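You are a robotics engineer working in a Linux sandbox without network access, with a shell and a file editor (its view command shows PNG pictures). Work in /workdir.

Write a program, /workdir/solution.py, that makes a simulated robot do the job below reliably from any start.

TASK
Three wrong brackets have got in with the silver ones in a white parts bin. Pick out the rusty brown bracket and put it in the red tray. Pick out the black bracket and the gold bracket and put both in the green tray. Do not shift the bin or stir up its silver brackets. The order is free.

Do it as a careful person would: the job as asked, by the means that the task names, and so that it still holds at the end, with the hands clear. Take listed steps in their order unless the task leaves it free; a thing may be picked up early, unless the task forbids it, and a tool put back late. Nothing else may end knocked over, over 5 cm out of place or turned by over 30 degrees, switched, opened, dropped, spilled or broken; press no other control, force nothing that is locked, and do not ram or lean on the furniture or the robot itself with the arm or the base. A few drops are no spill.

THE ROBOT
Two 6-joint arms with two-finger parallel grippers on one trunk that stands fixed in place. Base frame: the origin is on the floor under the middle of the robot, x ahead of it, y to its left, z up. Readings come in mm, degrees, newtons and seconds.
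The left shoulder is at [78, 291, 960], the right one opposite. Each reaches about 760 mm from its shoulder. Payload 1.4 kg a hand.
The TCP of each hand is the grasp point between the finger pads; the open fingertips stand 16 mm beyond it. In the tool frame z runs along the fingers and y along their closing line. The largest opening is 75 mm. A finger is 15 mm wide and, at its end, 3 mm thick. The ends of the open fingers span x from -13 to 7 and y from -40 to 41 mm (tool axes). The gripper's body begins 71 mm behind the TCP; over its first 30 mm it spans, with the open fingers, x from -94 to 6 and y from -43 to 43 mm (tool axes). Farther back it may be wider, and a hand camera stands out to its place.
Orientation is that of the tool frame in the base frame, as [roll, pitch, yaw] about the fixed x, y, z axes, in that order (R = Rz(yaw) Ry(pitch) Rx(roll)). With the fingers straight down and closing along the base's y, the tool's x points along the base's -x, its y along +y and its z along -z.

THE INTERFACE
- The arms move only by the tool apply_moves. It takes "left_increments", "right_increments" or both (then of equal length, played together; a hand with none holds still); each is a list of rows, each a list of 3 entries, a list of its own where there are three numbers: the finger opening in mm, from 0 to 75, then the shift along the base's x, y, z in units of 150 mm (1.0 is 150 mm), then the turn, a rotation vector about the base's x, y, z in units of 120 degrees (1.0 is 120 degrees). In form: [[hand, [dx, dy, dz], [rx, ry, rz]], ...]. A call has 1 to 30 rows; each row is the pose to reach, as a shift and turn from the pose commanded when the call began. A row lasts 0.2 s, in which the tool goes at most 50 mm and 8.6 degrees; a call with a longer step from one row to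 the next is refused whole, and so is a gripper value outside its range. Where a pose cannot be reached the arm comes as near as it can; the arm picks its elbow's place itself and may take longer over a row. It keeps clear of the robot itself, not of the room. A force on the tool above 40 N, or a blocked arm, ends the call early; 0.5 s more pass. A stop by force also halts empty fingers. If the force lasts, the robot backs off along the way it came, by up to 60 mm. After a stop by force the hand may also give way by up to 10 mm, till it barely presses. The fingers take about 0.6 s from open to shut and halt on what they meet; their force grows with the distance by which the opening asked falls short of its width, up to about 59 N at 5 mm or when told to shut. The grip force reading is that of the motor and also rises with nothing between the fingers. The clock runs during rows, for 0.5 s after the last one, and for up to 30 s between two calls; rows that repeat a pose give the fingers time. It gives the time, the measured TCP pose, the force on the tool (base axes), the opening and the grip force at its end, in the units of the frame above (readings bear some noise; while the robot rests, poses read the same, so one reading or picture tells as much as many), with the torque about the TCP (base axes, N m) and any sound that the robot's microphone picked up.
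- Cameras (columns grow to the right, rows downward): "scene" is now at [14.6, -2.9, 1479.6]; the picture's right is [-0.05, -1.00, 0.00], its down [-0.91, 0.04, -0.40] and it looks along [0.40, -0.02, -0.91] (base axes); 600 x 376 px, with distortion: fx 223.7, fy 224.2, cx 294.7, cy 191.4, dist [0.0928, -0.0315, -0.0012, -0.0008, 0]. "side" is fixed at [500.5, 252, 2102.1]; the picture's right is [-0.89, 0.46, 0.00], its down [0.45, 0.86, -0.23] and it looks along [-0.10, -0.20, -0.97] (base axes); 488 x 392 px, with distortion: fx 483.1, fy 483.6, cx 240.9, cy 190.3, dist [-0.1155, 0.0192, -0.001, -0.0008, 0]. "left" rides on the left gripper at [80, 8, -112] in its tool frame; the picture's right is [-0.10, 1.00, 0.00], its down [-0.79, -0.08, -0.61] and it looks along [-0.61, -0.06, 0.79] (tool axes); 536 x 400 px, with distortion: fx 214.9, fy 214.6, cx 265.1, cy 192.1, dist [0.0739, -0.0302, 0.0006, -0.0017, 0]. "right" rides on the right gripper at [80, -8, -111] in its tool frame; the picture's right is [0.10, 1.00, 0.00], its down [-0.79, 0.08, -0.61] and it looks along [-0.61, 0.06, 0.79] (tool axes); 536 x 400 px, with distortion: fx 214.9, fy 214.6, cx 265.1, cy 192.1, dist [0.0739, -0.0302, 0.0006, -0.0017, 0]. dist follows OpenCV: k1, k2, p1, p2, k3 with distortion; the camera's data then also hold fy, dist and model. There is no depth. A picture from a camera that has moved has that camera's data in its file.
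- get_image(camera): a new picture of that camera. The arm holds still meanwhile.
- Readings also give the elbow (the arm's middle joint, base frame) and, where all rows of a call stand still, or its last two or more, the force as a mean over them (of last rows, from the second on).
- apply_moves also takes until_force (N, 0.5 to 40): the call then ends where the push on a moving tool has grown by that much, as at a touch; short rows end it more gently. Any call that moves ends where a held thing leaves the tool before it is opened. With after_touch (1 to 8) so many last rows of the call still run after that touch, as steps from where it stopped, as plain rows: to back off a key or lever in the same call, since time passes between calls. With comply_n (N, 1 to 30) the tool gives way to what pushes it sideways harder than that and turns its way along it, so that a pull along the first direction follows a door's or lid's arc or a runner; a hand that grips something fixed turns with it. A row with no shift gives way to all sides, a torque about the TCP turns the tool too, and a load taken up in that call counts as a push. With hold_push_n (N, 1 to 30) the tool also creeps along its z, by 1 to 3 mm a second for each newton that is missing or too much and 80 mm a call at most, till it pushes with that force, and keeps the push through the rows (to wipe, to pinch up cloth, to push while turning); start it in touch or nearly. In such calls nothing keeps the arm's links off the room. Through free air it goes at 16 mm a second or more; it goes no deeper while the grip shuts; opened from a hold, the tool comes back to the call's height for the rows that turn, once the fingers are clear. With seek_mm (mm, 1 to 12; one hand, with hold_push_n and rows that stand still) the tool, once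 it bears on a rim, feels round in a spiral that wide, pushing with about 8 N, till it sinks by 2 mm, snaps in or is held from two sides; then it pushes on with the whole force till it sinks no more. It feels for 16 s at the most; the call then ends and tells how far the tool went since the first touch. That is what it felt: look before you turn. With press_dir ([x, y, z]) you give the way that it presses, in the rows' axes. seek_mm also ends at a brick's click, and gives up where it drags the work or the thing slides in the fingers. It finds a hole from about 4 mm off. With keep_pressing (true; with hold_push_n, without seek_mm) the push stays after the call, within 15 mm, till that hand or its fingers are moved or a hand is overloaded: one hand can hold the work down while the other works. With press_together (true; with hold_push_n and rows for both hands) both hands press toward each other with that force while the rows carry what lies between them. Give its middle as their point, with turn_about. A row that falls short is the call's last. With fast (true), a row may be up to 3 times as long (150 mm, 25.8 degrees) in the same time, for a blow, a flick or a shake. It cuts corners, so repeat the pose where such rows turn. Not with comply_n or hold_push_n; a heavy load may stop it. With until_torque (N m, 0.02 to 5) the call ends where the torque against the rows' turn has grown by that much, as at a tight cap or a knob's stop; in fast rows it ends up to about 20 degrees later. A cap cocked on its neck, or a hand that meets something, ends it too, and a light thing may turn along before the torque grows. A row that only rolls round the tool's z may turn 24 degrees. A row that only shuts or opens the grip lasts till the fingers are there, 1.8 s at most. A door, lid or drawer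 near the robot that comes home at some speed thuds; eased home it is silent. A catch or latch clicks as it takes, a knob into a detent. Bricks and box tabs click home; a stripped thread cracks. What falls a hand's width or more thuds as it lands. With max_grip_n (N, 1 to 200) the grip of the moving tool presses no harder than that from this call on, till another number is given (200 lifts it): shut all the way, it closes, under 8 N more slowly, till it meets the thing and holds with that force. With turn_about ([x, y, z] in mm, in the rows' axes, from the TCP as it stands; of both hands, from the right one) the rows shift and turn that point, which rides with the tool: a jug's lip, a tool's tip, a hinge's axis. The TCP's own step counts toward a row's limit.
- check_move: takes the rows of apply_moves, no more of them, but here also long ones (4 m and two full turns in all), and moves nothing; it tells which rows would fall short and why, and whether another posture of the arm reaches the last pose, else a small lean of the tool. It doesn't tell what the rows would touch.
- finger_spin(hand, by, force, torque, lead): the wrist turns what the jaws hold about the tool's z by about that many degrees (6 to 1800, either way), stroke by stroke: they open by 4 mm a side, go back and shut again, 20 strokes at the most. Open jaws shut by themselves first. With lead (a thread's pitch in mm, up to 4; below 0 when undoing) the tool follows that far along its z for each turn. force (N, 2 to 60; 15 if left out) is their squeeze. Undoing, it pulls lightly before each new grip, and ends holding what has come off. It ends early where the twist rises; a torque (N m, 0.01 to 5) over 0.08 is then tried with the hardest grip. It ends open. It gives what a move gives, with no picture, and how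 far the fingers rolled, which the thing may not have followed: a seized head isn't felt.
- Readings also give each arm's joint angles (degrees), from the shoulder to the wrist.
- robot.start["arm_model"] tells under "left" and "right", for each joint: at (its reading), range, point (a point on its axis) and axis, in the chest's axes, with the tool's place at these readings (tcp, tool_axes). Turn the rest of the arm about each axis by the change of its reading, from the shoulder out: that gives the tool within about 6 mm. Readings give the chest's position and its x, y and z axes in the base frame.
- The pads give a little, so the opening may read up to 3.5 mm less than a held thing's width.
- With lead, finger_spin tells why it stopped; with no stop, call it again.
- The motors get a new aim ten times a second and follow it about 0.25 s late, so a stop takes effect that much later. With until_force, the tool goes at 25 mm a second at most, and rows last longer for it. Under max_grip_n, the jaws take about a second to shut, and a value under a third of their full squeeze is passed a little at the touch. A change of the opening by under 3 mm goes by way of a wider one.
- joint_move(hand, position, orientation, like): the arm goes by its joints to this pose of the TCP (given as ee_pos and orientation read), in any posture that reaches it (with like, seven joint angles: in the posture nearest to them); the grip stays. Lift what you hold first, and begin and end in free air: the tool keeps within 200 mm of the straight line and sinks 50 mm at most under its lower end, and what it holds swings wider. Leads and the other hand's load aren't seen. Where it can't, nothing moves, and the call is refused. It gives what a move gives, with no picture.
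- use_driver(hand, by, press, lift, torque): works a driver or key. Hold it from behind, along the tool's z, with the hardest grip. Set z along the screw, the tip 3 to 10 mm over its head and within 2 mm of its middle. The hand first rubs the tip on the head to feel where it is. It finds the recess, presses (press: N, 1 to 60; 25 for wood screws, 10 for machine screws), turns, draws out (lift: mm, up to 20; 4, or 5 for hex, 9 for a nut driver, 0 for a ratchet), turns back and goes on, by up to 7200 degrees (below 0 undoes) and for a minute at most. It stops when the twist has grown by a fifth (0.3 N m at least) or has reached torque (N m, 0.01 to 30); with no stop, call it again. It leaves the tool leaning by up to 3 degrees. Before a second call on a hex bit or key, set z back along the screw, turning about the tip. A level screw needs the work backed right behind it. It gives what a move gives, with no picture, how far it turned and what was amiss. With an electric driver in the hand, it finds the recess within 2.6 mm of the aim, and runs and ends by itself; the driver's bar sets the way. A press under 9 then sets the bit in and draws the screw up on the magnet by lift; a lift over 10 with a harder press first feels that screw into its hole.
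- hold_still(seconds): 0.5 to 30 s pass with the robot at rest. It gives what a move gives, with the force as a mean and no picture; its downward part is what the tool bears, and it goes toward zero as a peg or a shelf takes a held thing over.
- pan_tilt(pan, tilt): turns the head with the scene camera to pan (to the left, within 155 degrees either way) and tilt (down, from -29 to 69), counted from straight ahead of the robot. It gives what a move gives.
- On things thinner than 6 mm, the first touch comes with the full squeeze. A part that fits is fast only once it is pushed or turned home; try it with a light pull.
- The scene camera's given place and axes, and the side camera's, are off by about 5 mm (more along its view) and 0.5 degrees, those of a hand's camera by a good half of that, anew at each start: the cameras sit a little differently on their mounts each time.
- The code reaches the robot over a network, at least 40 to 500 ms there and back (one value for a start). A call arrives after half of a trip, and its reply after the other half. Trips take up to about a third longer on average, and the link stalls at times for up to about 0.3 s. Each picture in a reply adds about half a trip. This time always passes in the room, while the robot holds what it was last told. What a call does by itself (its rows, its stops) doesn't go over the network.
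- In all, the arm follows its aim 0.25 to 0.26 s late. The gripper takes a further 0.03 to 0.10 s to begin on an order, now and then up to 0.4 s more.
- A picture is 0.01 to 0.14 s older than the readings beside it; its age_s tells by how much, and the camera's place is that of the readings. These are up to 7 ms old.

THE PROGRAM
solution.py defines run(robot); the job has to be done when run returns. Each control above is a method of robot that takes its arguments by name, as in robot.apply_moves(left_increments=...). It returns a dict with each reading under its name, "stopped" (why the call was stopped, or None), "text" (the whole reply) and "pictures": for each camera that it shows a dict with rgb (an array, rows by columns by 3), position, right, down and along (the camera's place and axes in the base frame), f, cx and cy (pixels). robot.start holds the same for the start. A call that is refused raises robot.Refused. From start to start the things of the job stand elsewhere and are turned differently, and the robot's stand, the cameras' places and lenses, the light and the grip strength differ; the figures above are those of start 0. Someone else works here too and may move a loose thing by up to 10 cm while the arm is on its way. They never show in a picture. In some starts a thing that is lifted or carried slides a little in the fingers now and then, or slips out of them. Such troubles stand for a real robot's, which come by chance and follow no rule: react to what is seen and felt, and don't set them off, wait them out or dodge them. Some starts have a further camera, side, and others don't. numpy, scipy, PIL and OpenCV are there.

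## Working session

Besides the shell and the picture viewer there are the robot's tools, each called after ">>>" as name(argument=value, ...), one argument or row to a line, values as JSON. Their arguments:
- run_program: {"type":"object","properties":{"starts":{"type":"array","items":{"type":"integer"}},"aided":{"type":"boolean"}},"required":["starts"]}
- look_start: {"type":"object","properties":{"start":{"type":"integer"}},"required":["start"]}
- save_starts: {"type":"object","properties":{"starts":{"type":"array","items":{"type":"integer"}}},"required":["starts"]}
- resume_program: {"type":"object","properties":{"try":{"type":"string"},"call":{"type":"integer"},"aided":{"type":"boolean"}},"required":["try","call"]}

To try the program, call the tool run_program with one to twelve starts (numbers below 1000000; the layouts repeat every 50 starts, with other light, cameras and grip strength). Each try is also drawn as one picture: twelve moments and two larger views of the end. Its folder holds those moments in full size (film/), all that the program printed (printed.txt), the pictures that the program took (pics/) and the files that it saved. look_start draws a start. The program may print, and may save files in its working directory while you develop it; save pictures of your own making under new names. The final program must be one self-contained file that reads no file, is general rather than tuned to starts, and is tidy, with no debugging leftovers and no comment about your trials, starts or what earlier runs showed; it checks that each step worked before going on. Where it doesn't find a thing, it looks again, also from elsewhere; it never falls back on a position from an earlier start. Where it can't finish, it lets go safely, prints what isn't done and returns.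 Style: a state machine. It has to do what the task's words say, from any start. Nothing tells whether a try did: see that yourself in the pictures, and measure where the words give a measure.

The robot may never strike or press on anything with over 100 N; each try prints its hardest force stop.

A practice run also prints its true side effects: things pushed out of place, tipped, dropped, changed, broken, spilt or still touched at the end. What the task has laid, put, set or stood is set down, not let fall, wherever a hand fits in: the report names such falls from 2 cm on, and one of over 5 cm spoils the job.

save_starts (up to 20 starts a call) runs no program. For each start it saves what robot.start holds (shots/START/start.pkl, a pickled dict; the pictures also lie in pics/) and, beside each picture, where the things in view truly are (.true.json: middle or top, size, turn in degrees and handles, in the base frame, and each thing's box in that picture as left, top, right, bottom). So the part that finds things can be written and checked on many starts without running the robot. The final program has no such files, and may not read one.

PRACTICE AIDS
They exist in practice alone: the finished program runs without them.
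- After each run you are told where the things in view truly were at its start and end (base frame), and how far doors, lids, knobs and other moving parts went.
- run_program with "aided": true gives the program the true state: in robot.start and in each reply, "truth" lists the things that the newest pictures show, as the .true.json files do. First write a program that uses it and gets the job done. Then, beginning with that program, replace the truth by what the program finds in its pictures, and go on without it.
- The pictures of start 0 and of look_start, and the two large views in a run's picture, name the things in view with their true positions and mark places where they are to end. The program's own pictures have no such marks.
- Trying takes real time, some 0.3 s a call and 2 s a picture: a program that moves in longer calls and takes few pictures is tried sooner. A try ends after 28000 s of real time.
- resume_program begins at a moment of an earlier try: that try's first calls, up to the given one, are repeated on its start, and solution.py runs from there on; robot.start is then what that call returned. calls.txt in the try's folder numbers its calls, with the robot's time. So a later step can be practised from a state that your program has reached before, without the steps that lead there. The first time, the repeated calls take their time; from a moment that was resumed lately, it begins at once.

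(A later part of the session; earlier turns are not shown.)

View /workdir/view/a.png

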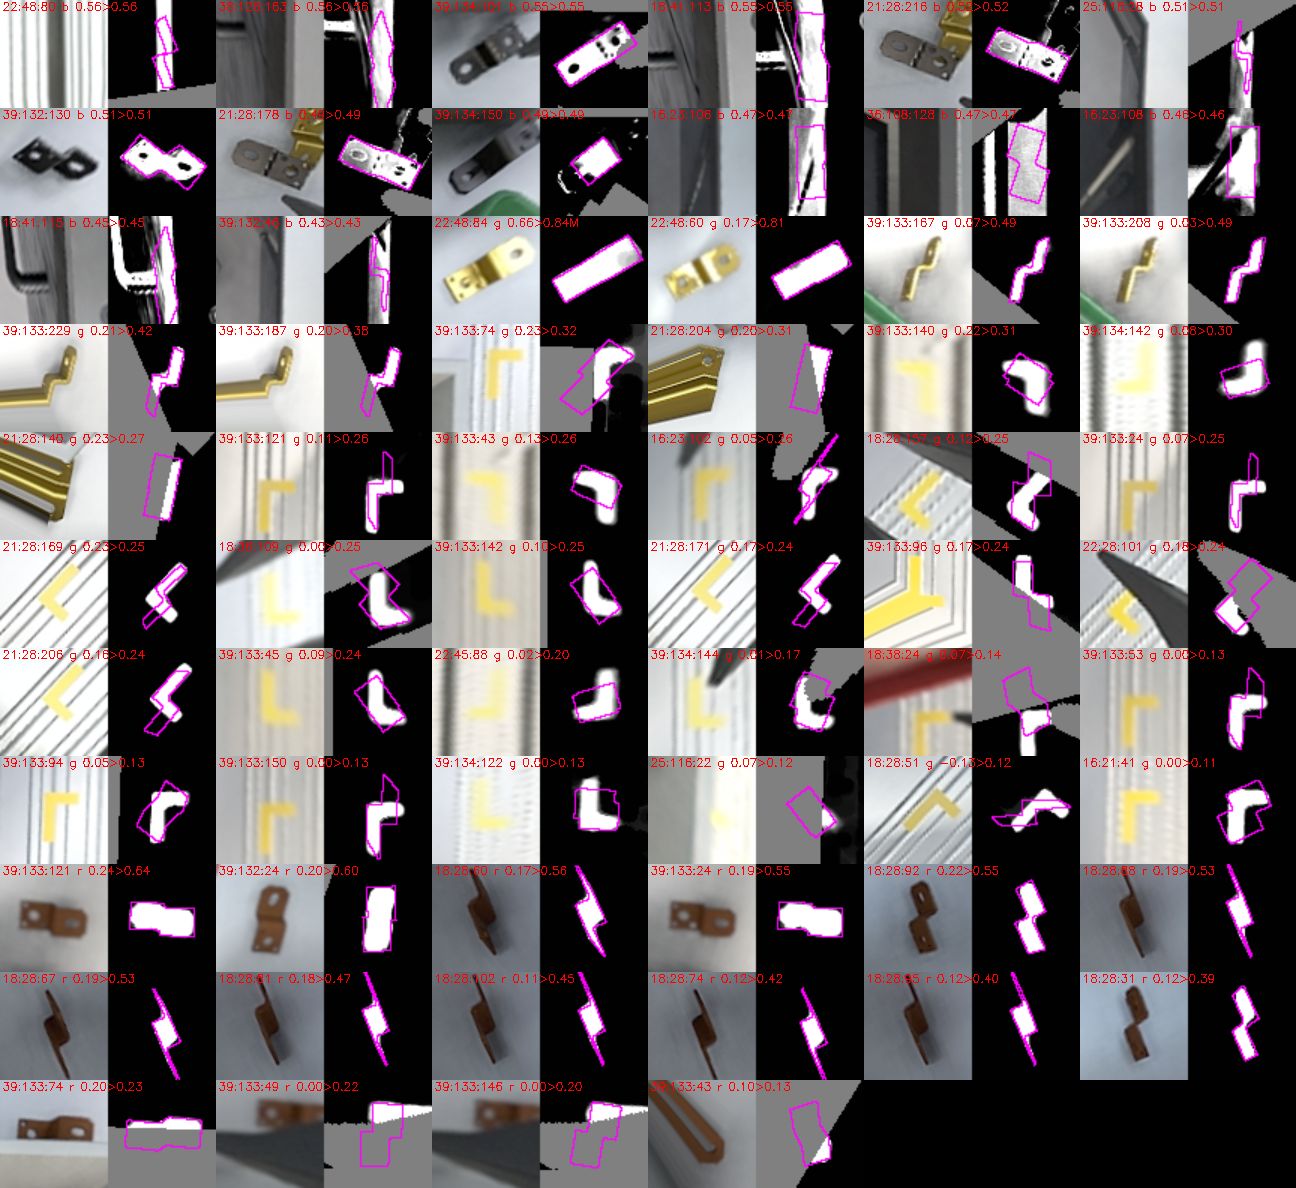

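```bash
cd /workdir; ls; cat build.sh; wc -l src/*; cat src/f_bracket.py
```

```text
build.sh
dev
final_24.py.txt
pics
runs
shots
solution.py
src
src_35
src_ok13
src_ok15
src_ok19
src_ok22
src_ok37
src_old3
start0
view
#!/bin/bash
# build.sh dev [fault file] | final
cd /workdir
cat src/[a-y]_*.py > solution.py
if [ "$1" = dev ]; then cat src/z_dev.py $2 >> solution.py; fi
python -c "import ast;ast.parse(open('solution.py').read())" && wc -l solution.py
  106 src/a_geometry.py
  121 src/b_models.py
  147 src/c_view.py
  226 src/d_arm.py
   96 src/e_find.py
  133 src/f_bracket.py
  123 src/g_plan.py
  416 src/h_job.py
  104 src/z_dev.py
 1472 total
# ------------------------------------------------------------------------ finding the brackets

# A Z bracket about its middle: foot, web and raised tab, with x along it and y across it.
BRACKET = np.array([grid((-17, 0.75), (-7, 7), (-4.5, -3)), grid((-0.75, 0.75), (-7, 7), (-4.5, 4.5)),
                    grid((-0.75, 16.3), (-7, 7), (3, 4.5))])
BRACKET_POINTS = np.concatenate([grid((-17, -11, -5, 0), (-7, 0, 7), (-4.5,)),
                                 grid((0, 5, 11, 17), (-7, 0, 7), (4.5,))])
# The ways it can lie, and how readily each is believed: flat, tipped, and on either side.
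LIES = ((np.eye(4), 1.0), (turn("y", 25), 0.94), (turn("x", 90), 0.85), (turn("x", -90), 0.85))
NEEDED_FIT = {("bin", "black"): 0.33, ("table", "black"): 0.57}     # more than elsewhere, as much is dark there
CELL = 0.75     # size of a cell in a map of the ground


def lowest(frames, points):
    return carry(frames, points)[..., 2].min(-1)


def disc(size):
    return cv2.getStructuringElement(cv2.MORPH_ELLIPSE, (size, size))


class Ground:
    """A view's map of the floor of a container, or of the table round a point, as if from above."""

    def __init__(self, view, name, patch, places, radius=95):
        self.name, shape, frame = name, SHAPES.get(name), places.get(name, patch)
        self.level, self.origin, radius = (-shape.depth, np.eye(4), 50) if shape else (0.0, patch, radius)
        self.eye = carry(inverse(frame), [view.eye])[0]
        span = np.arange(-radius - 32, radius + 32, CELL)
        self.cells = np.stack([*np.meshgrid(span, span), np.full((len(span),) * 2, self.level + 4)], -1)
        pixels = view.project(self.cells, frame)
        self.seen, self.floor = view.sees(pixels), length(self.cells[..., :2]) < radius
        if shape:
            self.seen &= shape.shows(self.cells, self.eye, margin=1)
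            self.floor = (np.abs(self.cells[..., :2]) < shape.floor).all(-1)
        else:
            for other, place in places.items():
                self.seen &= ~SHAPES[other].hides(carry(inverse(place) @ frame, self.cells),
                                                  carry(inverse(place), [view.eye])[0])
        red, green, blue = np.moveaxis(np.log(np.maximum(sample(view.rgb, pixels), 0) + 6), -1, 0)
        self.tints = np.stack([red - green, blue - green, (red + green + blue) / 3])
        self.glare = np.clip((np.exp(red) - 230) / 25, 0, 1)

    def evidence(self, colour):
        """How much each cell looks like a bracket of this colour, from -1 to 1; 0 if it is hidden."""
        red, blue, _ = self.tints
        if self.name == "table":        # it is grey, and so bright that it pales the colours on it
            red, blue, _ = 1.6 * self.contrasts()
        if colour == "rusty":
            likeness = np.min([(red - 0.28) / 0.1, (-blue - 0.22) / 0.12, (2.2 * red + blue) / 0.2], 0)
        elif colour == "gold":
            paled = blue - self.glare * (0.25 if self.name == "table" else 0.45)      # glare turns it white
            likeness = np.min([(-paled - 0.45) / 0.15, (red + 0.12) / 0.1, (-paled - 2.2 * red) / 0.2], 0)
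        else:
            likeness = self.blackness()
        if colour != "black" or self.name in DESTINATION.values():      # fill the bracket's holes
            likeness = cv2.morphologyEx(likeness, cv2.MORPH_CLOSE, disc(11))
        return (np.clip(likeness, -1, 1) * self.seen).astype(np.float32)

    def contrasts(self):
        """How much redder, bluer and lighter than the floor each cell is."""
        return self.tints - np.median(self.tints[:, self.seen & self.floor], 1)[:, None, None]

    def blackness(self):
        (red, blue, light), (redder, bluer, lighter) = self.tints, self.contrasts()
        grey = np.minimum((0.3 - np.abs(red)) / 0.08, (blue + 0.45) / 0.1)
        if self.name == "bin":      # its floor is dark too, but greenish
            purpler = np.clip(cv2.GaussianBlur(redder + bluer, (0, 0), 1.5), -0.1, 0.1)
            return np.minimum(grey, (6 * purpler - lighter - 0.65) / 0.3)
        # Shadows are as dark, but not as narrow.
        narrow = (cv2.morphologyEx(np.where(self.seen, light, 0), cv2.MORPH_BLACKHAT, disc(37)) - 0.55) / 0.25
        dark = np.minimum(narrow, (-lighter - 0.6) / 0.3)
        if self.name == "table":
            return np.min([grey, dark, (0.3 - blue) / 0.08], 0)
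        # In a tray it is greyer than the floor, unless it stands on edge and mirrors that.
        greyer = np.minimum(redder * (1 if self.name == "green" else -1), 0.3)
        mirroring = np.min([dark, (0.15 - red) / 0.08, np.where(self.floor, 1, -1)], 0)
        return np.maximum(np.minimum(grey, 12 * greyer - 4 * np.maximum(lighter, -0.5) - 2.8), mirroring)

    def silhouette(self, bracket, cell, half):
        """The cells that a bracket at this pose hides, in a square round one cell."""
        points = carry(bracket, BRACKET.reshape(-1, 3)) - self.eye
        middle = self.cells[cell] - self.eye
        corners = (points[:, :2] * middle[2] / points[:, 2:] - middle[:2]) / CELL + half
        mask = np.zeros((2 * (2 * half + 1),) * 2, np.uint8)
        for box in np.round((2 * corners + 0.5) * 16).astype(np.int32).reshape(3, 8, 2):
            cv2.fillConvexPoly(mask, cv2.convexHull(box), 1, shift=4)
        return cv2.resize(mask.astype(np.float32), (2 * half + 1,) * 2, interpolation=cv2.INTER_AREA)

    def matches(self, colour):
        """The patches most like a bracket of this colour: their weight, how well they fit, and the pose."""
        half, slack = 29, 12
        evidence = self.evidence(colour)
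        promise = cv2.GaussianBlur(evidence, (0, 0), 5) - cv2.GaussianBlur(np.maximum(evidence, 0), (0, 0), 25)
        promise[~(self.floor & self.seen)] = -2

        def match(cell, lie, yaw):
            bracket = turn("z", yaw) @ lie[0]
            bracket = pose((*self.cells[cell][:2], self.level - lowest(bracket, BRACKET_POINTS))) @ bracket
            mask = self.silhouette(bracket, cell, half)
            window = evidence[tuple(slice(i - half - slack, i + half + slack + 1) for i in cell)]
            _, total, _, (column, row) = cv2.minMaxLoc(cv2.matchTemplate(window, mask, cv2.TM_CCORR))
            inside = np.maximum(window[row:row + len(mask), column:column + len(mask)], 0)
            border = cv2.dilate(mask, np.ones((13, 13))) - cv2.dilate(mask, np.ones((5, 5)))
            fit = total / mask.sum() - (inside * border).sum() / border.sum()
            shift = pose(((column - slack) * CELL, (row - slack) * CELL, 0))
            return total * lie[1], fit * lie[1], self.origin @ shift @ bracket

        for _ in range(3):
            cell = np.unravel_index(promise.argmax(), promise.shape)
            if promise[cell] < -0.6:
                return
            promise[length(self.cells - self.cells[cell]) < 16] = -2
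            rough = sorted(itertools.product(LIES, range(0, 360, 12)), key=lambda guess: -match(cell, *guess)[0])
            yield max((match(cell, lie, yaw + step) for lie, yaw in rough[:4] for step in range(-6, 7, 2)),
                      key=lambda found: found[0])

    def find(self, colour, strictness=1.0):
        """The pose of the bracket of a colour, or None; in a container, it is given in the container's frame."""
        if np.count_nonzero(self.seen & self.floor) < 500:
            return None
        needed = strictness * NEEDED_FIT.get((self.name, colour), 0.25)
        found = [match for match in self.matches(colour) if match[1] > needed]
        return max(found, key=lambda match: match[0])[2] if found else None


def perch(*sightings):
    """The pose of a bracket that lies on others, from two eyes and where each put it on the floor; or None."""
    heights = np.arange(22)[:, None]
    first, second = (seen[:3, 3] + (eye - seen[:3, 3]) * heights / (eye[2] - seen[2, 3]) for eye, seen in sightings)
    misses = length(first - second)
    return pose(second[misses.argmin()], sightings[0][1][:3, :3]) if misses.min() < 4 else None
```

```bash
cd /workdir; cat src/h_job.py
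```

```text
# ------------------------------------------------------------------------------------- the job

NEAR, FAR = (130, 150, 175, 200, 230), (260, 300)      # distances from which a hand camera looks
OVER, HOVER = 34.0, 11.0        # stops above a grip: over the walls, and with the fingertips over the bracket
PARKED = pose((230, 0, 0)) @ turn("y", -15) @ DOWN      # a hand at rest, from the axis of its arm
OPENINGS = (23, 19)             # of the fingers round a bracket, the roomiest first
ATTEMPTS, AIMS = 8, 4           # limits to the tries at one bracket, and to the approaches within a try
BLOCKS, SURVEYS = 8, 6          # limits to stopped moves and to surveys


@dataclass(eq=False)
class Bracket:
    """What is known of one of the wrong brackets."""
    colour: str
    tray: str
    ground: str = "bin"             # what it was last known to be in or on
    pose: np.ndarray = None         # in the frame of that ground
    eye: np.ndarray = None          # from where it was seen there
    laid: bool = False              # set down in its tray, or past being taken up there again
    seen_after: int = None          # how many picks had been made when it was last seen in its tray
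    snagged: bool = False           # it has begun its way down past the tray's rim, and not come through
    attempts: int = 0
    failures: Counter = field(default_factory=Counter)      # by arm; a mishap counts as half a one


class Job:
    """The state machine: each state is a method that returns the next one, or None at the end."""

    def __init__(self, robot):
        self.robot = robot
        self.arms = [Arm(robot, side) for side in ("left", "right")]
        self.arm = None                     # the arm at work; the other one is parked
        self.front = robot.start["head pan, tilt"][0]       # direction of the work from the robot
        self.places = {}                    # poses of the bin and the trays
        self.measured = set()               # those of them that the arm at work has measured
        self.mistaken = []                  # points where a container was sought in vain
        self.brackets = [Bracket(colour, tray) for colour, tray in DESTINATION.items()]
        self.bracket = self.grip = self.release = None      # the work in hand
        self.surveys = self.aims = self.picks = self.blocks = 0

    def run(self):
        state = self.survey
        while state is not None and self.blocks < BLOCKS + 2:
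            try:
                state = state()
            except Slipped:
                state = self.recover
            except (Blocked, self.robot.Refused):
                self.blocks += 1
                state = self.back_off if self.blocks < BLOCKS else self.give_up
        for bracket in self.brackets:
            if bracket.seen_after is None:
                print(f"Not done: the {bracket.colour} bracket was not seen in the {bracket.tray} tray.")

    # States

    def survey(self):
        """Find roughly where the bin and the trays stand."""
        self.surveys += 1
        for view in self.overviews():
            for name in [name for name in SHAPES if name not in self.places]:
                spotted = spot_bins(view, self.spot(0, 0), 350) if name == "bin" else spot_trays(view, name)
                for frame in reversed(spotted):
                    if sum(length(frame[:3, 3] - point) < 30 for point in self.mistaken) < len(self.arms):
                        self.places[name] = frame
            if "bin" in self.places:
                self.front = heading(self.places["bin"][:3, 3])
            if len(self.places) == len(SHAPES):
                return self.choose
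        self.mistaken.clear()
        return self.choose

    def choose(self):
        """Take on the next bracket, with the arm that is best placed for it.

        A bracket is done with when it has been seen in its tray since the last pick.
        """
        if len(self.places) < len(SHAPES) and self.surveys < SURVEYS:
            return self.survey
        waiting = [bracket for bracket in self.brackets
                   if bracket.seen_after != self.picks and bracket.attempts < ATTEMPTS
                   and {"bin", bracket.tray, bracket.ground} <= {"table", *self.places}]
        if not waiting:
            return self.finish
        self.bracket = bracket = min(waiting, key=lambda bracket: bracket.laid)
        bracket.attempts, self.aims = bracket.attempts + 1, 0
        ends = np.array([self.whereabouts(bracket)[:2, 3], self.places[bracket.tray][:2, 3]])
        self.use(min(self.arms, key=lambda arm: (int(bracket.failures[arm]), arm.dazzled,
                                                 length(ends - arm.points[0, :2]).max())))
        return self.scout

    def scout(self):
        """Let the arm's own camera measure the bin, and the tray that is to take the bracket."""
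        arm, bracket = self.arm, self.bracket
        self.rise()
        arm.set_opening(OPENINGS[0])
        if arm.aligned or self.visit("bin", FAR):
            if bracket.laid or bracket.tray in self.measured or self.visit(bracket.tray):
                return self.locate
        bracket.failures[arm] += 1
        return self.choose

    def locate(self):
        """Look for the bracket where it was last known to be, then ever farther from there."""
        bracket = self.bracket
        for name, patch in self.hiding_places():
            for view in self.views(name, patch):
                ground = Ground(view, name, patch, self.places)
                for other in self.brackets:
                    if other is not bracket and other.ground == name != "table":
                        self.seek(other, ground)
                if self.seek(bracket, ground):
                    return self.choose if bracket.laid else self.approach
            if name not in ("table", *self.places):
                return self.choose
        bracket.failures[self.arm] += 1
        bracket.attempts, bracket.seen_after = bracket.attempts + 2, None
        return self.choose

    def approach(self):
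        """Plan a grip, and bring the open fingers over the bracket.

        One that has fallen into its own tray is taken up to be set down properly, if there is room.
        """
        arm, bracket = self.arm, self.bracket
        self.aims += 1
        if self.aims > AIMS:
            return self.choose
        planned, home = self.whereabouts(bracket), bracket.ground == bracket.tray
        openings = OPENINGS if bracket.ground in SHAPES else (31, *OPENINGS)
        self.grip = plan_grip(arm, planned, self.places, self.neighbours(), openings, least_gap=3 if home else 0)
        if self.grip is None or self.plan_release() is None:
            bracket.laid = home
            bracket.failures[arm] += 1
            return self.choose
        arm.set_opening(self.grip.opening)
        self.travel(raised(planned @ self.grip.relative, OVER))
        return self.confirm

    def confirm(self):
        """See from close by that the bracket lies as planned; if not, plan anew.

        From this low a wall may hide it, or a reflection discolour it; then the sight from above stands.
        """
        bracket, view = self.bracket, self.arm.look()
        planned, walled = self.whereabouts(bracket), bracket.ground in SHAPES
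        if not self.measure(view, bracket.ground):
            return self.choose
        if length(self.whereabouts(bracket)[:3, 3] - planned[:3, 3]) > 10:
            return self.approach
        ground = Ground(view, bracket.ground, on_table(planned), self.places, radius=30)
        seen = ground.find(bracket.colour, strictness=2.4 if walled else 0.5)
        if seen is None:
            return self.grasp
        along, across, _ = np.abs((seen - bracket.pose)[:3, 3] @ turn("z", heading(bracket.pose[:3, 0]))[:3, :3])
        if walled and along < 16 and across < 3.5:
            return self.grasp
        if not walled and max(along, across) < 5 and abs(seen[:3, 0] @ planned[:3, 0]) > 0.95:
            bracket.pose[:2, 3] = seen[:2, 3]
            return self.grasp
        corrected = perch((bracket.eye, bracket.pose), (ground.eye, seen)) if walled else seen
        if corrected is None:
            return self.choose
        bracket.pose = corrected
        return self.approach

    def grasp(self):
        """Lower the fingers round the bracket and close them."""
        arm, bracket = self.arm, self.bracket
        goal = bracket.pose @ self.grip.relative
        if (self.steer(bracket.ground, goal, HOVER, (3, 1.4, 4)) > (5, 2, 6)).any():
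            return self.back_off
        # If the bracket lies on others, the fingers come to rest early, and close there.
        if (self.steer(bracket.ground, goal, 0, (4, 2.5, 2)) > (7, 3.5, HOVER)).any():
            return self.back_off
        arm.set_opening(0)
        if not EMPTY < arm.width < 17.5:
            arm.set_opening(self.grip.opening)
            return self.choose
        arm.load = inverse(self.grip.relative)
        self.picks += 1
        return self.deliver

    def deliver(self):
        """Carry the bracket to just above a free spot in its tray."""
        bracket, trusted = self.bracket, False
        for _ in range(3):
            tray = self.places[bracket.tray]
            self.release = self.plan_release()
            if self.release is None:
                bracket.failures[self.arm] += 1
                break
            self.travel(raised(tray @ self.release, OVER))
            if (self.steer(bracket.tray, self.release, OVER, (3, 3, 5)) < (5, 5, 8)).all() or trusted:
                return self.set_down
            if not self.visit(bracket.tray, FAR):
                break
            trusted = length(self.places[bracket.tray][:3, 3] - tray[:3, 3]) < 10
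        return self.put_back

    def set_down(self):
        """Lower the bracket past the tray's rim to its floor, and let it go."""
        arm, bracket = self.arm, self.bracket
        goal = self.places[bracket.tray] @ self.release
        bracket.snagged = True
        for height in (9, 0):
            arm.move(raised(goal, height), pace=8, learn=False)
            if arm.pose[2, 3] > goal[2, 3] + 16:
                raise Blocked
        bracket.snagged = False
        self.measure(arm.look(), bracket.tray)
        if length((self.places[bracket.tray] @ self.release - goal)[:2, 3]) > 12:
            return self.deliver
        bracket.ground, bracket.pose, bracket.laid = bracket.tray, self.release @ arm.load, True
        self.let_go()
        return self.locate

    def put_back(self):
        """Lay the bracket down where it was taken from."""
        bracket = self.bracket
        goal = bracket.pose @ self.grip.relative
        self.travel(raised(self.frame(bracket.ground) @ goal, OVER))
        self.steer(bracket.ground, goal, OVER, (3, 2, 5))
        self.arm.move(raised(self.frame(bracket.ground) @ goal, 2), pace=8, learn=False)
        self.let_go()
        return self.choose

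    def recover(self):
        """Note where the bracket slipped out of the fingers, so that the search begins there."""
        self.bracket.ground, self.bracket.pose = "table", self.arm.pose @ self.arm.load
        self.let_go()
        return self.choose

    def back_off(self):
        """Lift the hand clear after a move has gone amiss. The same arm gets a second try, but no third."""
        arm, bracket = self.arm, self.bracket
        if arm is None or bracket is None:
            return self.choose
        bracket.failures[arm] += 0.5
        self.rise()
        arm.settle()
        return self.choose if arm.load is None else self.deliver if bracket.failures[arm] % 1 else self.put_back

    def give_up(self):
        """Lower a held bracket straight down to whatever lies below it, and let it go there."""
        arm = self.arm
        if arm is not None and arm.load is not None:
            below = [rim_level(name) - SHAPES[name].depth for name, frame in self.places.items()
                     if (np.abs((inverse(frame) @ arm.pose)[:2, 3]) < SHAPES[name].outer).all()]
            height = lowest(arm.pose, arm.extent()) - max(below, default=TABLE_Z)
            with contextlib.suppress(Blocked):
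                arm.move(raised(arm.pose, 2 - height), pace=8, learn=False)
            self.let_go()
        return self.finish

    def finish(self):
        """Take both hands clear."""
        self.use(None)

    # What is where

    def frame(self, ground):
        return self.places[ground] if ground in SHAPES else np.eye(4)

    def whereabouts(self, bracket):
        return self.frame(bracket.ground) @ (np.eye(4) if bracket.pose is None else bracket.pose)

    def neighbours(self):
        """Points of the other brackets, as far as they have been seen."""
        known = [other for other in self.brackets if other is not self.bracket and other.pose is not None
                 and other.ground in (*self.places, "table")]
        return np.reshape([carry(self.whereabouts(other), BRACKET_POINTS) for other in known], (-1, 3))

    def spot(self, ahead, aside):
        """A point of the table, counted from where the bin may be expected."""
        return carry(turn("z", self.front), [[450 + ahead, aside, TABLE_Z]])[0]

    def hiding_places(self):
        """The containers and some patches of table, in order of distance from where the bracket last was."""
        last = on_table(self.whereabouts(self.bracket))
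        places = [(length(frame[:2, 3] - last[:2, 3]) - 60, name, frame) for name, frame in self.places.items()]
        places += [(0, "table", last)] + [(120, "table", last @ turn("z", yaw) @ pose((110, 0, 0)) @ turn("z", -yaw))
                                          for yaw in range(0, 360, 60)]
        return [(name, frame) for _, name, frame in sorted(places, key=lambda place: place[0])]

    def seek(self, bracket, ground):
        """Note where a bracket lies, if it shows on this ground."""
        seen = ground.find(bracket.colour)
        if seen is not None:
            bracket.ground, bracket.pose, bracket.eye = ground.name, seen, ground.eye
            bracket.laid &= ground.name == bracket.tray
            bracket.seen_after = self.picks if bracket.laid else None
        return seen is not None

    def plan_release(self):
        """Brackets that share a tray get one half of it each, as long as that works."""
        bracket = self.bracket
        shared = sum(other.tray == bracket.tray for other in self.brackets) > 1
        for spots in ((-21, 21), (0,)) if shared and not bracket.snagged else ((0,),):
            release = plan_release(self.arm, self.grip, self.whereabouts(bracket), bracket.tray, self.places,
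                                   self.neighbours(), spots)
            if release is not None:
                return release
        return None

    # Moves

    def use(self, chosen):
        """Set one arm to work, or none, and park the rest high and to their own sides."""
        if chosen is not self.arm:
            self.measured.clear()
        if self.arm is not None:
            self.rise()
        for arm in self.arms:
            bearing = arm.bearing(self.spot(0, 0)) + (50 if arm.side == "left" else -50)
            rest = pose((*arm.points[0, :2], TABLE_Z + 240)) @ turn("z", bearing) @ PARKED
            if arm is not chosen and length(arm.pose[:3, 3] - rest[:3, 3]) > 25:
                arm.move(rest)
        self.arm = chosen

    def rise(self):
        """Lift the hand straight up to the travel level."""
        missing = CLEAR_Z - lowest(self.arm.pose, self.arm.extent())
        if missing > 4:
            self.arm.move(raised(self.arm.pose, missing), pace=15)

    def travel(self, target):
        """Go to a pose by way of the travel level."""
        self.rise()
        self.arm.move(raised(target, max(CLEAR_Z - lowest(target, self.arm.extent()), 0)), target)

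    def steer(self, ground, goal, height, tolerance):
        """Bring the tool to a height over a goal, checking by camera; gives the miss along, across and up."""
        for _ in range(5):
            self.arm.move(raised(self.frame(ground) @ goal, height), pace=8)
            if ground in SHAPES and not self.measure(self.arm.look(), ground):
                return np.full(3, np.inf)
            miss = difference(self.arm.pose, raised(self.frame(ground) @ goal, height))[:3]
            resting = height == 0 and miss[2] > 5
            miss = np.abs(miss @ turn("z", heading(self.arm.pose[:3, 1]) - 90)[:3, :3])
            if (miss < tolerance).all() or miss.max() > 12 or resting:
                break
        return miss

    def let_go(self):
        self.arm.load = None
        self.arm.set_opening(self.grip.opening)

    # Looks

    def overviews(self):
        """Views of the whole work place: from the head, then from the hands."""
        for pan in (0, 0, 45, -45):
            self.use(None)
            self.robot.pan_tilt(pan=self.front + pan, tilt=57.0)
            yield take_view(self.robot, "scene")
        for ahead, aside in itertools.product((0, 130), (270, -270, 0)):
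            spot = self.spot(ahead, aside)
            self.use(min(self.arms, key=lambda arm: length(spot[:2] - arm.points[0, :2])))
            view = self.look("table", pose(spot), FAR, ())
            if view is not None:
                yield view

    def look(self, name, frame, distances, earlier):
        """Take the hand camera over a container or a patch of table; gives its view, or None."""
        arm = self.arm
        target = plan_look(arm, name, frame, distances, earlier, self.places)
        if target is None:
            return None
        self.travel(target)
        view = arm.look()
        if arm.load is None and len(arm.finger_views) < 3:
            arm.calibrate(view)
        return arm.dress(view)

    def views(self, name, patch=None, distances=NEAR):
        """Views of a container, which is measured in each, or of a patch of table, from different sides.

        A container that doesn't show is sought from higher up and toward the robot, where the
        camera sees least; if that fails too, it is forgotten.
        """
        eyes, shown = [], False
        for attempt in range(4 if name in SHAPES else 1):
            aim, lost = self.places.get(name, patch), attempt > 0 and not shown
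            if lost:
                aim = pose(turn("z", self.arm.bearing(aim[:3, 3]))[:3, 0] * -35 * (attempt - 1)) @ aim
            view = self.look(name, aim, FAR if lost else distances, eyes)
            if view is None:
                break
            eyes.append(view.eye)
            if self.measure(view, name):
                shown = True
                if length(self.places.get(name, patch)[:3, 3] - aim[:3, 3]) < 45:
                    yield view
        if eyes and not shown and self.arm.load is None:
            self.mistaken.append(self.places.pop(name)[:3, 3])
            self.measured.discard(name)

    def visit(self, name, distances=NEAR):
        return next(self.views(name, None, distances), None) is not None

    def measure(self, view, name):
        """Update a container's place, and the arm's offsets, from a hand camera's view."""
        if name in SHAPES:
            frame = measure_container(view, name, self.places[name], 1.0 if self.arm.aligned else 5.0,
                                      name in self.measured)
            if frame is None:
                return False
            self.places[name] = self.arm.align(frame, rim_level(name))
            self.arm.dress(view)
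            self.measured.add(name)
        return True


def run(robot):
    Job(robot).run()
```

```bash
cd /workdir; cat src/a_geometry.py src/b_models.py src/c_view.py
```

```text
"""Sort three wrong brackets out of a parts bin and into two trays.

The head camera finds the bin and the trays. The hand cameras measure them, and the brackets,
against the fingers themselves, because the arms' readings are several millimetres and degrees
off. Lengths are in mm, angles in degrees, and poses are 4 x 4 matrices in the base frame.
"""
import contextlib
import itertools
from collections import Counter
from dataclasses import dataclass, field

import cv2
import numpy as np
from scipy.optimize import least_squares
from scipy.spatial.transform import Rotation

TABLE_Z = 780.0
DESTINATION = {"rusty": "red", "gold": "green", "black": "green"}


# ------------------------------------------------------------------------------------ geometry

def pose(position=(0, 0, 0), axes=np.eye(3)):
    matrix = np.eye(4)
    matrix[:3, :3], matrix[:3, 3] = axes, position
    return matrix


def turn(axis, angle):
    """Turn about the axis "x", "y" or "z", as a pose."""
    return pose(axes=Rotation.from_euler(axis, angle, degrees=True).as_matrix())


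def twist(step):
    """Pose from a shift and a rotation vector; several steps give several poses."""
    step = np.asarray(step, float)
    matrix = np.zeros(step.shape[:-1] + (4, 4))
    matrix[..., :3, :3] = Rotation.from_rotvec(step[..., 3:], degrees=True).as_matrix()
    matrix[..., :3, 3], matrix[..., 3, 3] = step[..., :3], 1
    return matrix


def difference(end, start):
    """Shift and rotation vector, along the base's axes, that lead from start to end."""
    spin = Rotation.from_matrix(end[..., :3, :3] @ np.swapaxes(start[..., :3, :3], -1, -2))
    return np.concatenate([end[..., :3, 3] - start[..., :3, 3], spin.as_rotvec(degrees=True)], -1)


def stepped(start, step):
    """The reverse of difference."""
    matrix = twist(step)
    matrix[..., :3, :3] = matrix[..., :3, :3] @ start[..., :3, :3]
    matrix[..., :3, 3] += start[..., :3, 3]
    return matrix


def raised(start, height):
    return pose((0, 0, height)) @ start


def on_table(frame):
    """The point of the table under a pose, as a pose."""
    return pose((*frame[:2, 3], TABLE_Z))


def inverse(matrix):
    return np.linalg.inv(matrix)


def carry(matrix, points):
    """Points taken along by one pose or by each of several."""
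    return np.asarray(points) @ np.swapaxes(matrix[..., :3, :3], -1, -2) + matrix[..., None, :3, 3]


def heading(vector):
    return float(np.degrees(np.arctan2(vector[1], vector[0])))


def length(vectors):
    return np.linalg.norm(vectors, axis=-1)


def grid(*values):
    return np.array(list(itertools.product(*values)), float)


def rectangle(half, z):
    """Corners, counter-clockwise from above."""
    return np.array([[-1, -1, 1], [1, -1, 1], [1, 1, 1], [-1, 1, 1]]) * np.array([*half, z])


def along_edges(starts, ends, spacing, spare=0.06):
    """Evenly spaced points on line segments, with the segments' directions."""
    points, directions = [], []
    for start, end in zip(starts, ends):
        span = length(end - start)
        share = np.linspace(spare, 1 - spare, max(2, round(span / spacing)))[:, None]
        points.append(start + share * (end - start))
        directions.append(np.tile((end - start) / span, (len(share), 1)))
    return np.concatenate(points), np.concatenate(directions)


def around(corners, spacing):
    return along_edges(corners, np.roll(corners, -1, 0), spacing)


# -------------------------------------------------------------------------------------- shapes

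@dataclass(frozen=True)
class Container:
    """An open box with its origin in the middle of its rim; the sizes are half widths."""
    outer: tuple
    inner: tuple
    floor: tuple
    depth: float
    height: float

    def wall_gap(self, points):
        """How far points, given in the box's frame, stay from its walls."""
        across, z = np.abs(points[..., :2]), points[..., 2]
        share = np.clip(-z / self.depth, 0, 1)[..., None]
        cavity = (1 - share) * np.array(self.inner) + share * np.array(self.floor)
        outside = np.maximum((across - self.outer).max(-1), z)
        return np.maximum(outside, (cavity - across).min(-1))

    def shows(self, points, eye, margin=0.0):
        """Which points inside the box are seen from the eye through its opening."""
        share = np.clip(-points[..., 2] / (eye[..., 2] - points[..., 2]), 0, 1)[..., None]
        crossing = np.abs(points[..., :2] + share * (eye[..., :2] - points[..., :2]))
        return (crossing < np.array(self.inner) - margin).all(-1) | (points[..., 2] > 0)

    def hides(self, points, eye):
        """Which points on the table round the box it hides from the eye."""
        hidden = False
        for z in np.linspace(-self.height, 0, 6):
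            share = np.clip((z - points[..., 2]) / (eye[..., 2] - points[..., 2]), 0, 1)[..., None]
            crossing = np.abs(points[..., :2] + share * (eye[..., :2] - points[..., :2]))
            hidden = hidden | (crossing < np.add(self.outer, 2)).all(-1)
        return hidden


BIN = Container(outer=(60.0, 63.05), inner=(54.25, 58.0), floor=(42.0, 45.5), depth=26.0, height=66.1)
TRAY = Container(outer=(53.05, 37.85), inner=(49.5, 34.5), floor=(48.0, 33.0), depth=24.0, height=28.0)
TRAY_CORNER = 6.2
SHAPES = {"bin": BIN, "red": TRAY, "green": TRAY}
PLATE = np.array([160.0, 435.0, 859.0])      # front, side and top of the plate that carries the arms

# A finger in the tool frame: straight in front, and ever thicker and wider toward the hand.
FINGER_FRONT, FINGER_TIP = 7.0, 16.0
FINGER_THICKNESS = ([-45, -36, -28, -20, -14, -8, -4, 0, 4, 8, 12, 16],
                    [27.0, 17.8, 14.46, 11.16, 8.57, 6.72, 6.12, 5.39, 4.68, 3.97, 3.27, 2.51])
FINGER_BACK = ([-45, -20, -10, 0, 10, 16], [-60.0, -36.87, -28.45, -19.13, -10.21, -3.43])
FINGER_HOLLOW = ([-20, -10, 0, 10, 16], [1.4, 0.92, 0.17, 0.02, 0.06])
HAND_BODY = np.concatenate([grid(np.linspace(-94, 7, 8), np.linspace(-55, 55, 9), (-45, -70, -100)),
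                            grid((50, 80, 108), (-30, 0, 30), (-92, -115, -140))])
DOWN = pose(axes=np.diag([-1.0, 1.0, -1.0]))


def finger_section(opening, side, z):
    """The four corners of a finger's cross section."""
    near = opening / 2
    return grid((np.interp(z, *FINGER_BACK), FINGER_FRONT),
                (side * near, side * (near + np.interp(z, *FINGER_THICKNESS))), (z,))


def finger_points(opening):
    corners = np.array([finger_section(opening, side, z)
                        for side in (-1, 1) for z in np.arange(FINGER_TIP, -45, -4)])
    return np.concatenate([corners, (corners[:, :2] + corners[:, 2:]) / 2], 1).reshape(-1, 3)


def hand_points(opening):
    return np.concatenate([finger_points(opening), HAND_BODY])


def finger_outline(opening):
    """Points, directions and brightness steps of the fingers' edges as their camera sees them."""
    def front(z, side):
        return np.c_[np.full(len(z), FINGER_FRONT), side * (opening / 2 + np.interp(z, *FINGER_THICKNESS)), z]

    def back(z, side):
        return np.c_[np.interp(z, *FINGER_BACK), side * (opening / 2 + np.interp(z, *FINGER_HOLLOW)), z]

    points, directions = [], []
    for side in (-1, 1):
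        z = np.linspace(14.5, -35, 34)
        points += [front(z, side), np.tile([FINGER_FRONT, side * (opening / 2 + 1.25), FINGER_TIP], (4, 1))]
        directions += [side * (front(z + 0.5, side) - front(z - 0.5, side)), np.tile([0, -1.0, 0], (4, 1))]
        if opening > 24:
            z = np.linspace(11, -19, 16)
            points.append(back(z, side))
            directions.append(side * (back(z - 0.5, side) - back(z + 0.5, side)))
    points = np.concatenate(points)
    return points, np.concatenate(directions), -np.ones(len(points))


def bin_outline(eye):
    """The bin's edges that show from the eye; the rim is brighter than the inside and the walls."""
    rim, base = rectangle(BIN.outer, 0), rectangle(np.subtract(BIN.outer, 0.3), -BIN.height)
    facing = np.array([-eye[1], eye[0], eye[1], -eye[0]]) > np.tile(BIN.outer[::-1], 2) + 12
    parts = [(*around(rectangle(BIN.inner, 0), 4), -1)]
    for i in range(4):
        parts.append((*along_edges([rim[i]], [rim[i - 3]], 5), int(facing[i])))
        if facing[i]:
            parts.append((*along_edges([base[i]], [base[i - 3]], 5), 0))
        if facing[i] or facing[i - 1]:
            parts.append((*along_edges([rim[i]], [base[i]], 5), 0))
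    points, directions, steps = zip(*parts)
    return np.concatenate(points), np.concatenate(directions), np.repeat(steps, [len(p) for p in points])


def tray_corners():
    arcs = np.radians(np.arange(-180, 180, 90)[:, None] + np.linspace(0, 90, 4))
    rounding = TRAY_CORNER * np.stack([np.cos(arcs), np.sin(arcs), 0 * arcs], -1)
    middles = [rectangle(np.subtract(TRAY.outer, TRAY_CORNER), z) for z in (-3.5, -TRAY.height)]
    return (np.array(middles)[:, :, None] + rounding).reshape(-1, 3)


def tray_outline(eye):
    """The tray's silhouette from the eye, with its colour inside."""
    corners = tray_corners()
    shadow = (corners[:, :2] - eye[:2]) / (eye[2] - corners[:, 2:])
    hull = cv2.convexHull(shadow.astype(np.float32), clockwise=False, returnPoints=False)[:, 0]
    points, directions = around(corners[hull], 3)
    return points, directions, np.ones(len(points))


# ------------------------------------------------------------------------------------ pictures

ROOM_TINT = np.array([-0.025, 0, 0.03])     # the room is nearly grey: its red, green and blue over its green, as logs
TOE = 14.0      # with this added, pixel values go with a power of the light


def balanced(rgb, overview):
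    """A picture's colours without the cast that its camera shows in an overview of the room."""
    room = np.asarray(overview["rgb"], np.float32)[::3, ::3].reshape(-1, 3)
    room = room[room.max(1) <= max(250, np.percentile(room.max(1), 5))]
    lit = np.log(room[room.mean(1) >= np.median(room.mean(1))] + TOE)
    cast = np.median(lit - lit[:, 1:2], 0) - ROOM_TINT
    return np.minimum((rgb + TOE) * np.exp(cast.max() - cast) - TOE, 255).astype(np.float32)


def take_view(robot, camera):
    return View(robot.get_image(camera=camera)["pictures"][camera], robot.start["pictures"][camera])


class View:
    """A picture with its camera's lens and pose, and the pixels that the hand covers."""

    def __init__(self, picture, overview):
        rgb = np.asarray(picture["rgb"], np.float32)
        self.rgb, self.grey = balanced(rgb, overview), rgb.mean(2)
        self.blank = cv2.erode(self.grey, np.ones((5, 5))) > 243        # washed out by too much light
        self.size = np.array(self.grey.shape[::-1])
        self.focal = np.array([picture["f"], picture.get("fy", picture["f"])], float)
        self.centre = np.array([picture["cx"], picture["cy"]], float)
        self.distortion = np.array(picture.get("dist", np.zeros(5)), float)
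        axes = Rotation.from_matrix(np.transpose([picture[key] for key in ("right", "down", "along")]))
        self.pose = pose(picture["position"], axes.as_matrix())
        self.covered = np.zeros(self.grey.shape, np.uint8)

    @property
    def eye(self):
        return self.pose[:3, 3]

    def pixels(self, points):
        """Pixels of points given in the camera's frame; what is far out of view stays out."""
        x, y = np.moveaxis(points[..., :2] / np.maximum(points[..., 2:], 1e-3), -1, 0)
        k1, k2, p1, p2, k3 = self.distortion
        r = np.minimum(x * x + y * y, 3.0)
        scale = 1 + r * (k1 + r * (k2 + r * k3))
        bent = np.stack([x * scale + p2 * r, y * scale + p1 * r], -1)
        bent *= 1 + 2 * np.clip(p2 * x + p1 * y, -0.1, 0.1)[..., None]
        return np.clip(bent * self.focal + self.centre, -5000, 5000)

    def project(self, points, frame=np.eye(4)):
        return self.pixels(carry(inverse(self.pose) @ frame, points))

    def on_plane(self, pixels, z):
        """Where the rays through these pixels meet the level z."""
        lens = np.array([[self.focal[0], 0, self.centre[0]], [0, self.focal[1], self.centre[1]], [0, 0, 1]])
        flat = cv2.undistortPoints(np.asarray(pixels, float).reshape(-1, 1, 2), lens, self.distortion)[:, 0]
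        rays = np.c_[flat, np.ones(len(flat))] @ self.pose[:3, :3].T
        return self.eye + rays * ((z - self.eye[2]) / np.minimum(rays[:, 2], -1e-3))[:, None]

    def sees(self, pixels, border=3):
        index = np.clip(np.round(pixels).astype(int), 0, self.size - 1)
        within = ((pixels >= border) & (pixels < self.size - border)).all(-1)
        return within & (self.covered[index[..., 1], index[..., 0]] == 0)

    def cover(self, points):
        """Mark the convex hull of points, given in the camera's frame, as covered."""
        hull = cv2.convexHull(np.round(self.pixels(points)).astype(np.int32))
        cv2.fillConvexPoly(self.covered, hull, 1)
        cv2.polylines(self.covered, [hull], True, 1, 5)


def sample(image, pixels):
    """The image's values at rows of pixels."""
    pixels = pixels.astype(np.float32)
    return cv2.remap(image, pixels[..., 0], pixels[..., 1], cv2.INTER_CUBIC, borderMode=cv2.BORDER_REPLICATE)


def find_edges(image, pixels, normals, steps, reach):
    """Offset along each normal to the nearest clear edge of the expected sign, and its strength."""
    offsets = np.arange(-reach - 1, reach + 1.01, 0.5)
    line = pixels[:, None] + offsets[:, None] * normals[:, None]
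    sideways = (normals @ [[0, 1], [-1, 0]])[:, None]
    profile = sum(sample(image, line + k * sideways) for k in (-1, 0, 1)) / 3
    slope, offsets = profile[:, 2:] - profile[:, :-2], offsets[1:-1]
    slope = np.where(steps[:, None] == 0, np.abs(slope), slope * steps[:, None])
    peaks = (slope[:, 1:-1] >= slope[:, :-2]) & (slope[:, 1:-1] > slope[:, 2:])
    merit = np.where(peaks, slope[:, 1:-1], 0) * np.exp(-0.5 * (offsets[1:-1] / reach) ** 2)
    best = merit.argmax(1) + 1
    before, peak, after = (slope[np.arange(len(best)), best + k] for k in (-1, 0, 1))
    shift = offsets[best] + 0.25 * (before - after) / np.minimum(before - 2 * peak + after, -1e-6)
    return shift, np.where(merit.max(1) > 0, peak, 0)


def outline_normals(view, frame, outline):
    """Pixels of an outline's points, and the directions across it in the picture."""
    points, directions, _ = outline
    pixels = view.pixels(carry(frame, points))
    tangents = view.pixels(carry(frame, points + directions / 2)) - pixels
    return pixels, tangents @ [[0, -1], [1, 0]] / np.maximum(length(tangents), 1e-6)[:, None]


def sweep_outline(view, image, frame, outline, trials, contrast):
    """How well an outline lies on edges after each of many small steps from its pose."""
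    (points, _, steps), normals = outline, outline_normals(view, frame, outline)[1]
    pixels, image = view.pixels(carry(frame @ twist(trials), points)), cv2.GaussianBlur(image, (0, 0), 1)
    rise = np.tanh((sample(image, pixels + 2 * normals) - sample(image, pixels - 2 * normals)) / contrast)
    return np.where(view.sees(pixels), np.where(steps == 0, np.abs(rise), rise * steps), 0.3).mean(1)


def match_outline(view, image, frame, outline, reach, contrast):
    """Pair an outline's points with edges: the points, edge pixels, normals and weights."""
    (points, _, steps), (pixels, normals) = outline, outline_normals(view, frame, outline)
    seen = view.sees(pixels) & ((steps != 0) | (reach <= 3))      # an edge of unknown sign has to be near
    if not seen.any():
        return points[seen], pixels[seen], normals[seen], np.zeros(0)
    shift, strength = find_edges(image, pixels[seen], normals[seen], steps[seen], reach)
    weights = np.where(strength > contrast / 5, np.minimum(strength / contrast, 1), 0)
    return points[seen], pixels[seen] + shift[:, None] * normals[seen], normals[seen], weights


def fit_outlines(sightings, frame_at, spread, reaches, contrast, step=np.zeros(6)):
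    """Find the step that lays outlines on their edges; spread tells how large it may well be.

    A sighting is a view, its image and a function that gives the outline for an eye; frame_at
    turns steps into the outline's pose in the camera's frame. Also gives the quality of the fit:
    the share of the outline that ended on edges.
    """
    def misses(steps):
        frames = frame_at(steps)
        return np.concatenate([((view.pixels(carry(frames, points)) - targets) * normals).sum(-1)
                               for view, (points, targets, normals, _) in matches], -1)

    stiffness, nudges = 2 / np.square(spread), np.vstack([np.zeros(6), 0.01 * np.eye(6)])
    for reach in reaches:
        frame = frame_at(step)
        matches = [(view, match_outline(view, image, frame, outline(inverse(frame)[:3, 3]), reach, contrast))
                   for view, image, outline in sightings]
        weights = np.concatenate([match[3] for _, match in matches])
        if np.count_nonzero(weights) < 20:
            return step, 0.0
        for _ in range(4):
            now, *nudged = misses(step + nudges)
            slopes = (nudged - now) / 0.01
            trusted = slopes * weights / (1 + (now * 4 / reach) ** 2)
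            step = step - np.linalg.solve(trusted @ slopes.T + np.diag(stiffness), trusted @ now + stiffness * step)
    return step, float(np.sum((weights > 0) * np.exp(-(misses(step) / 0.8) ** 2)) / max(len(weights), 70))
```

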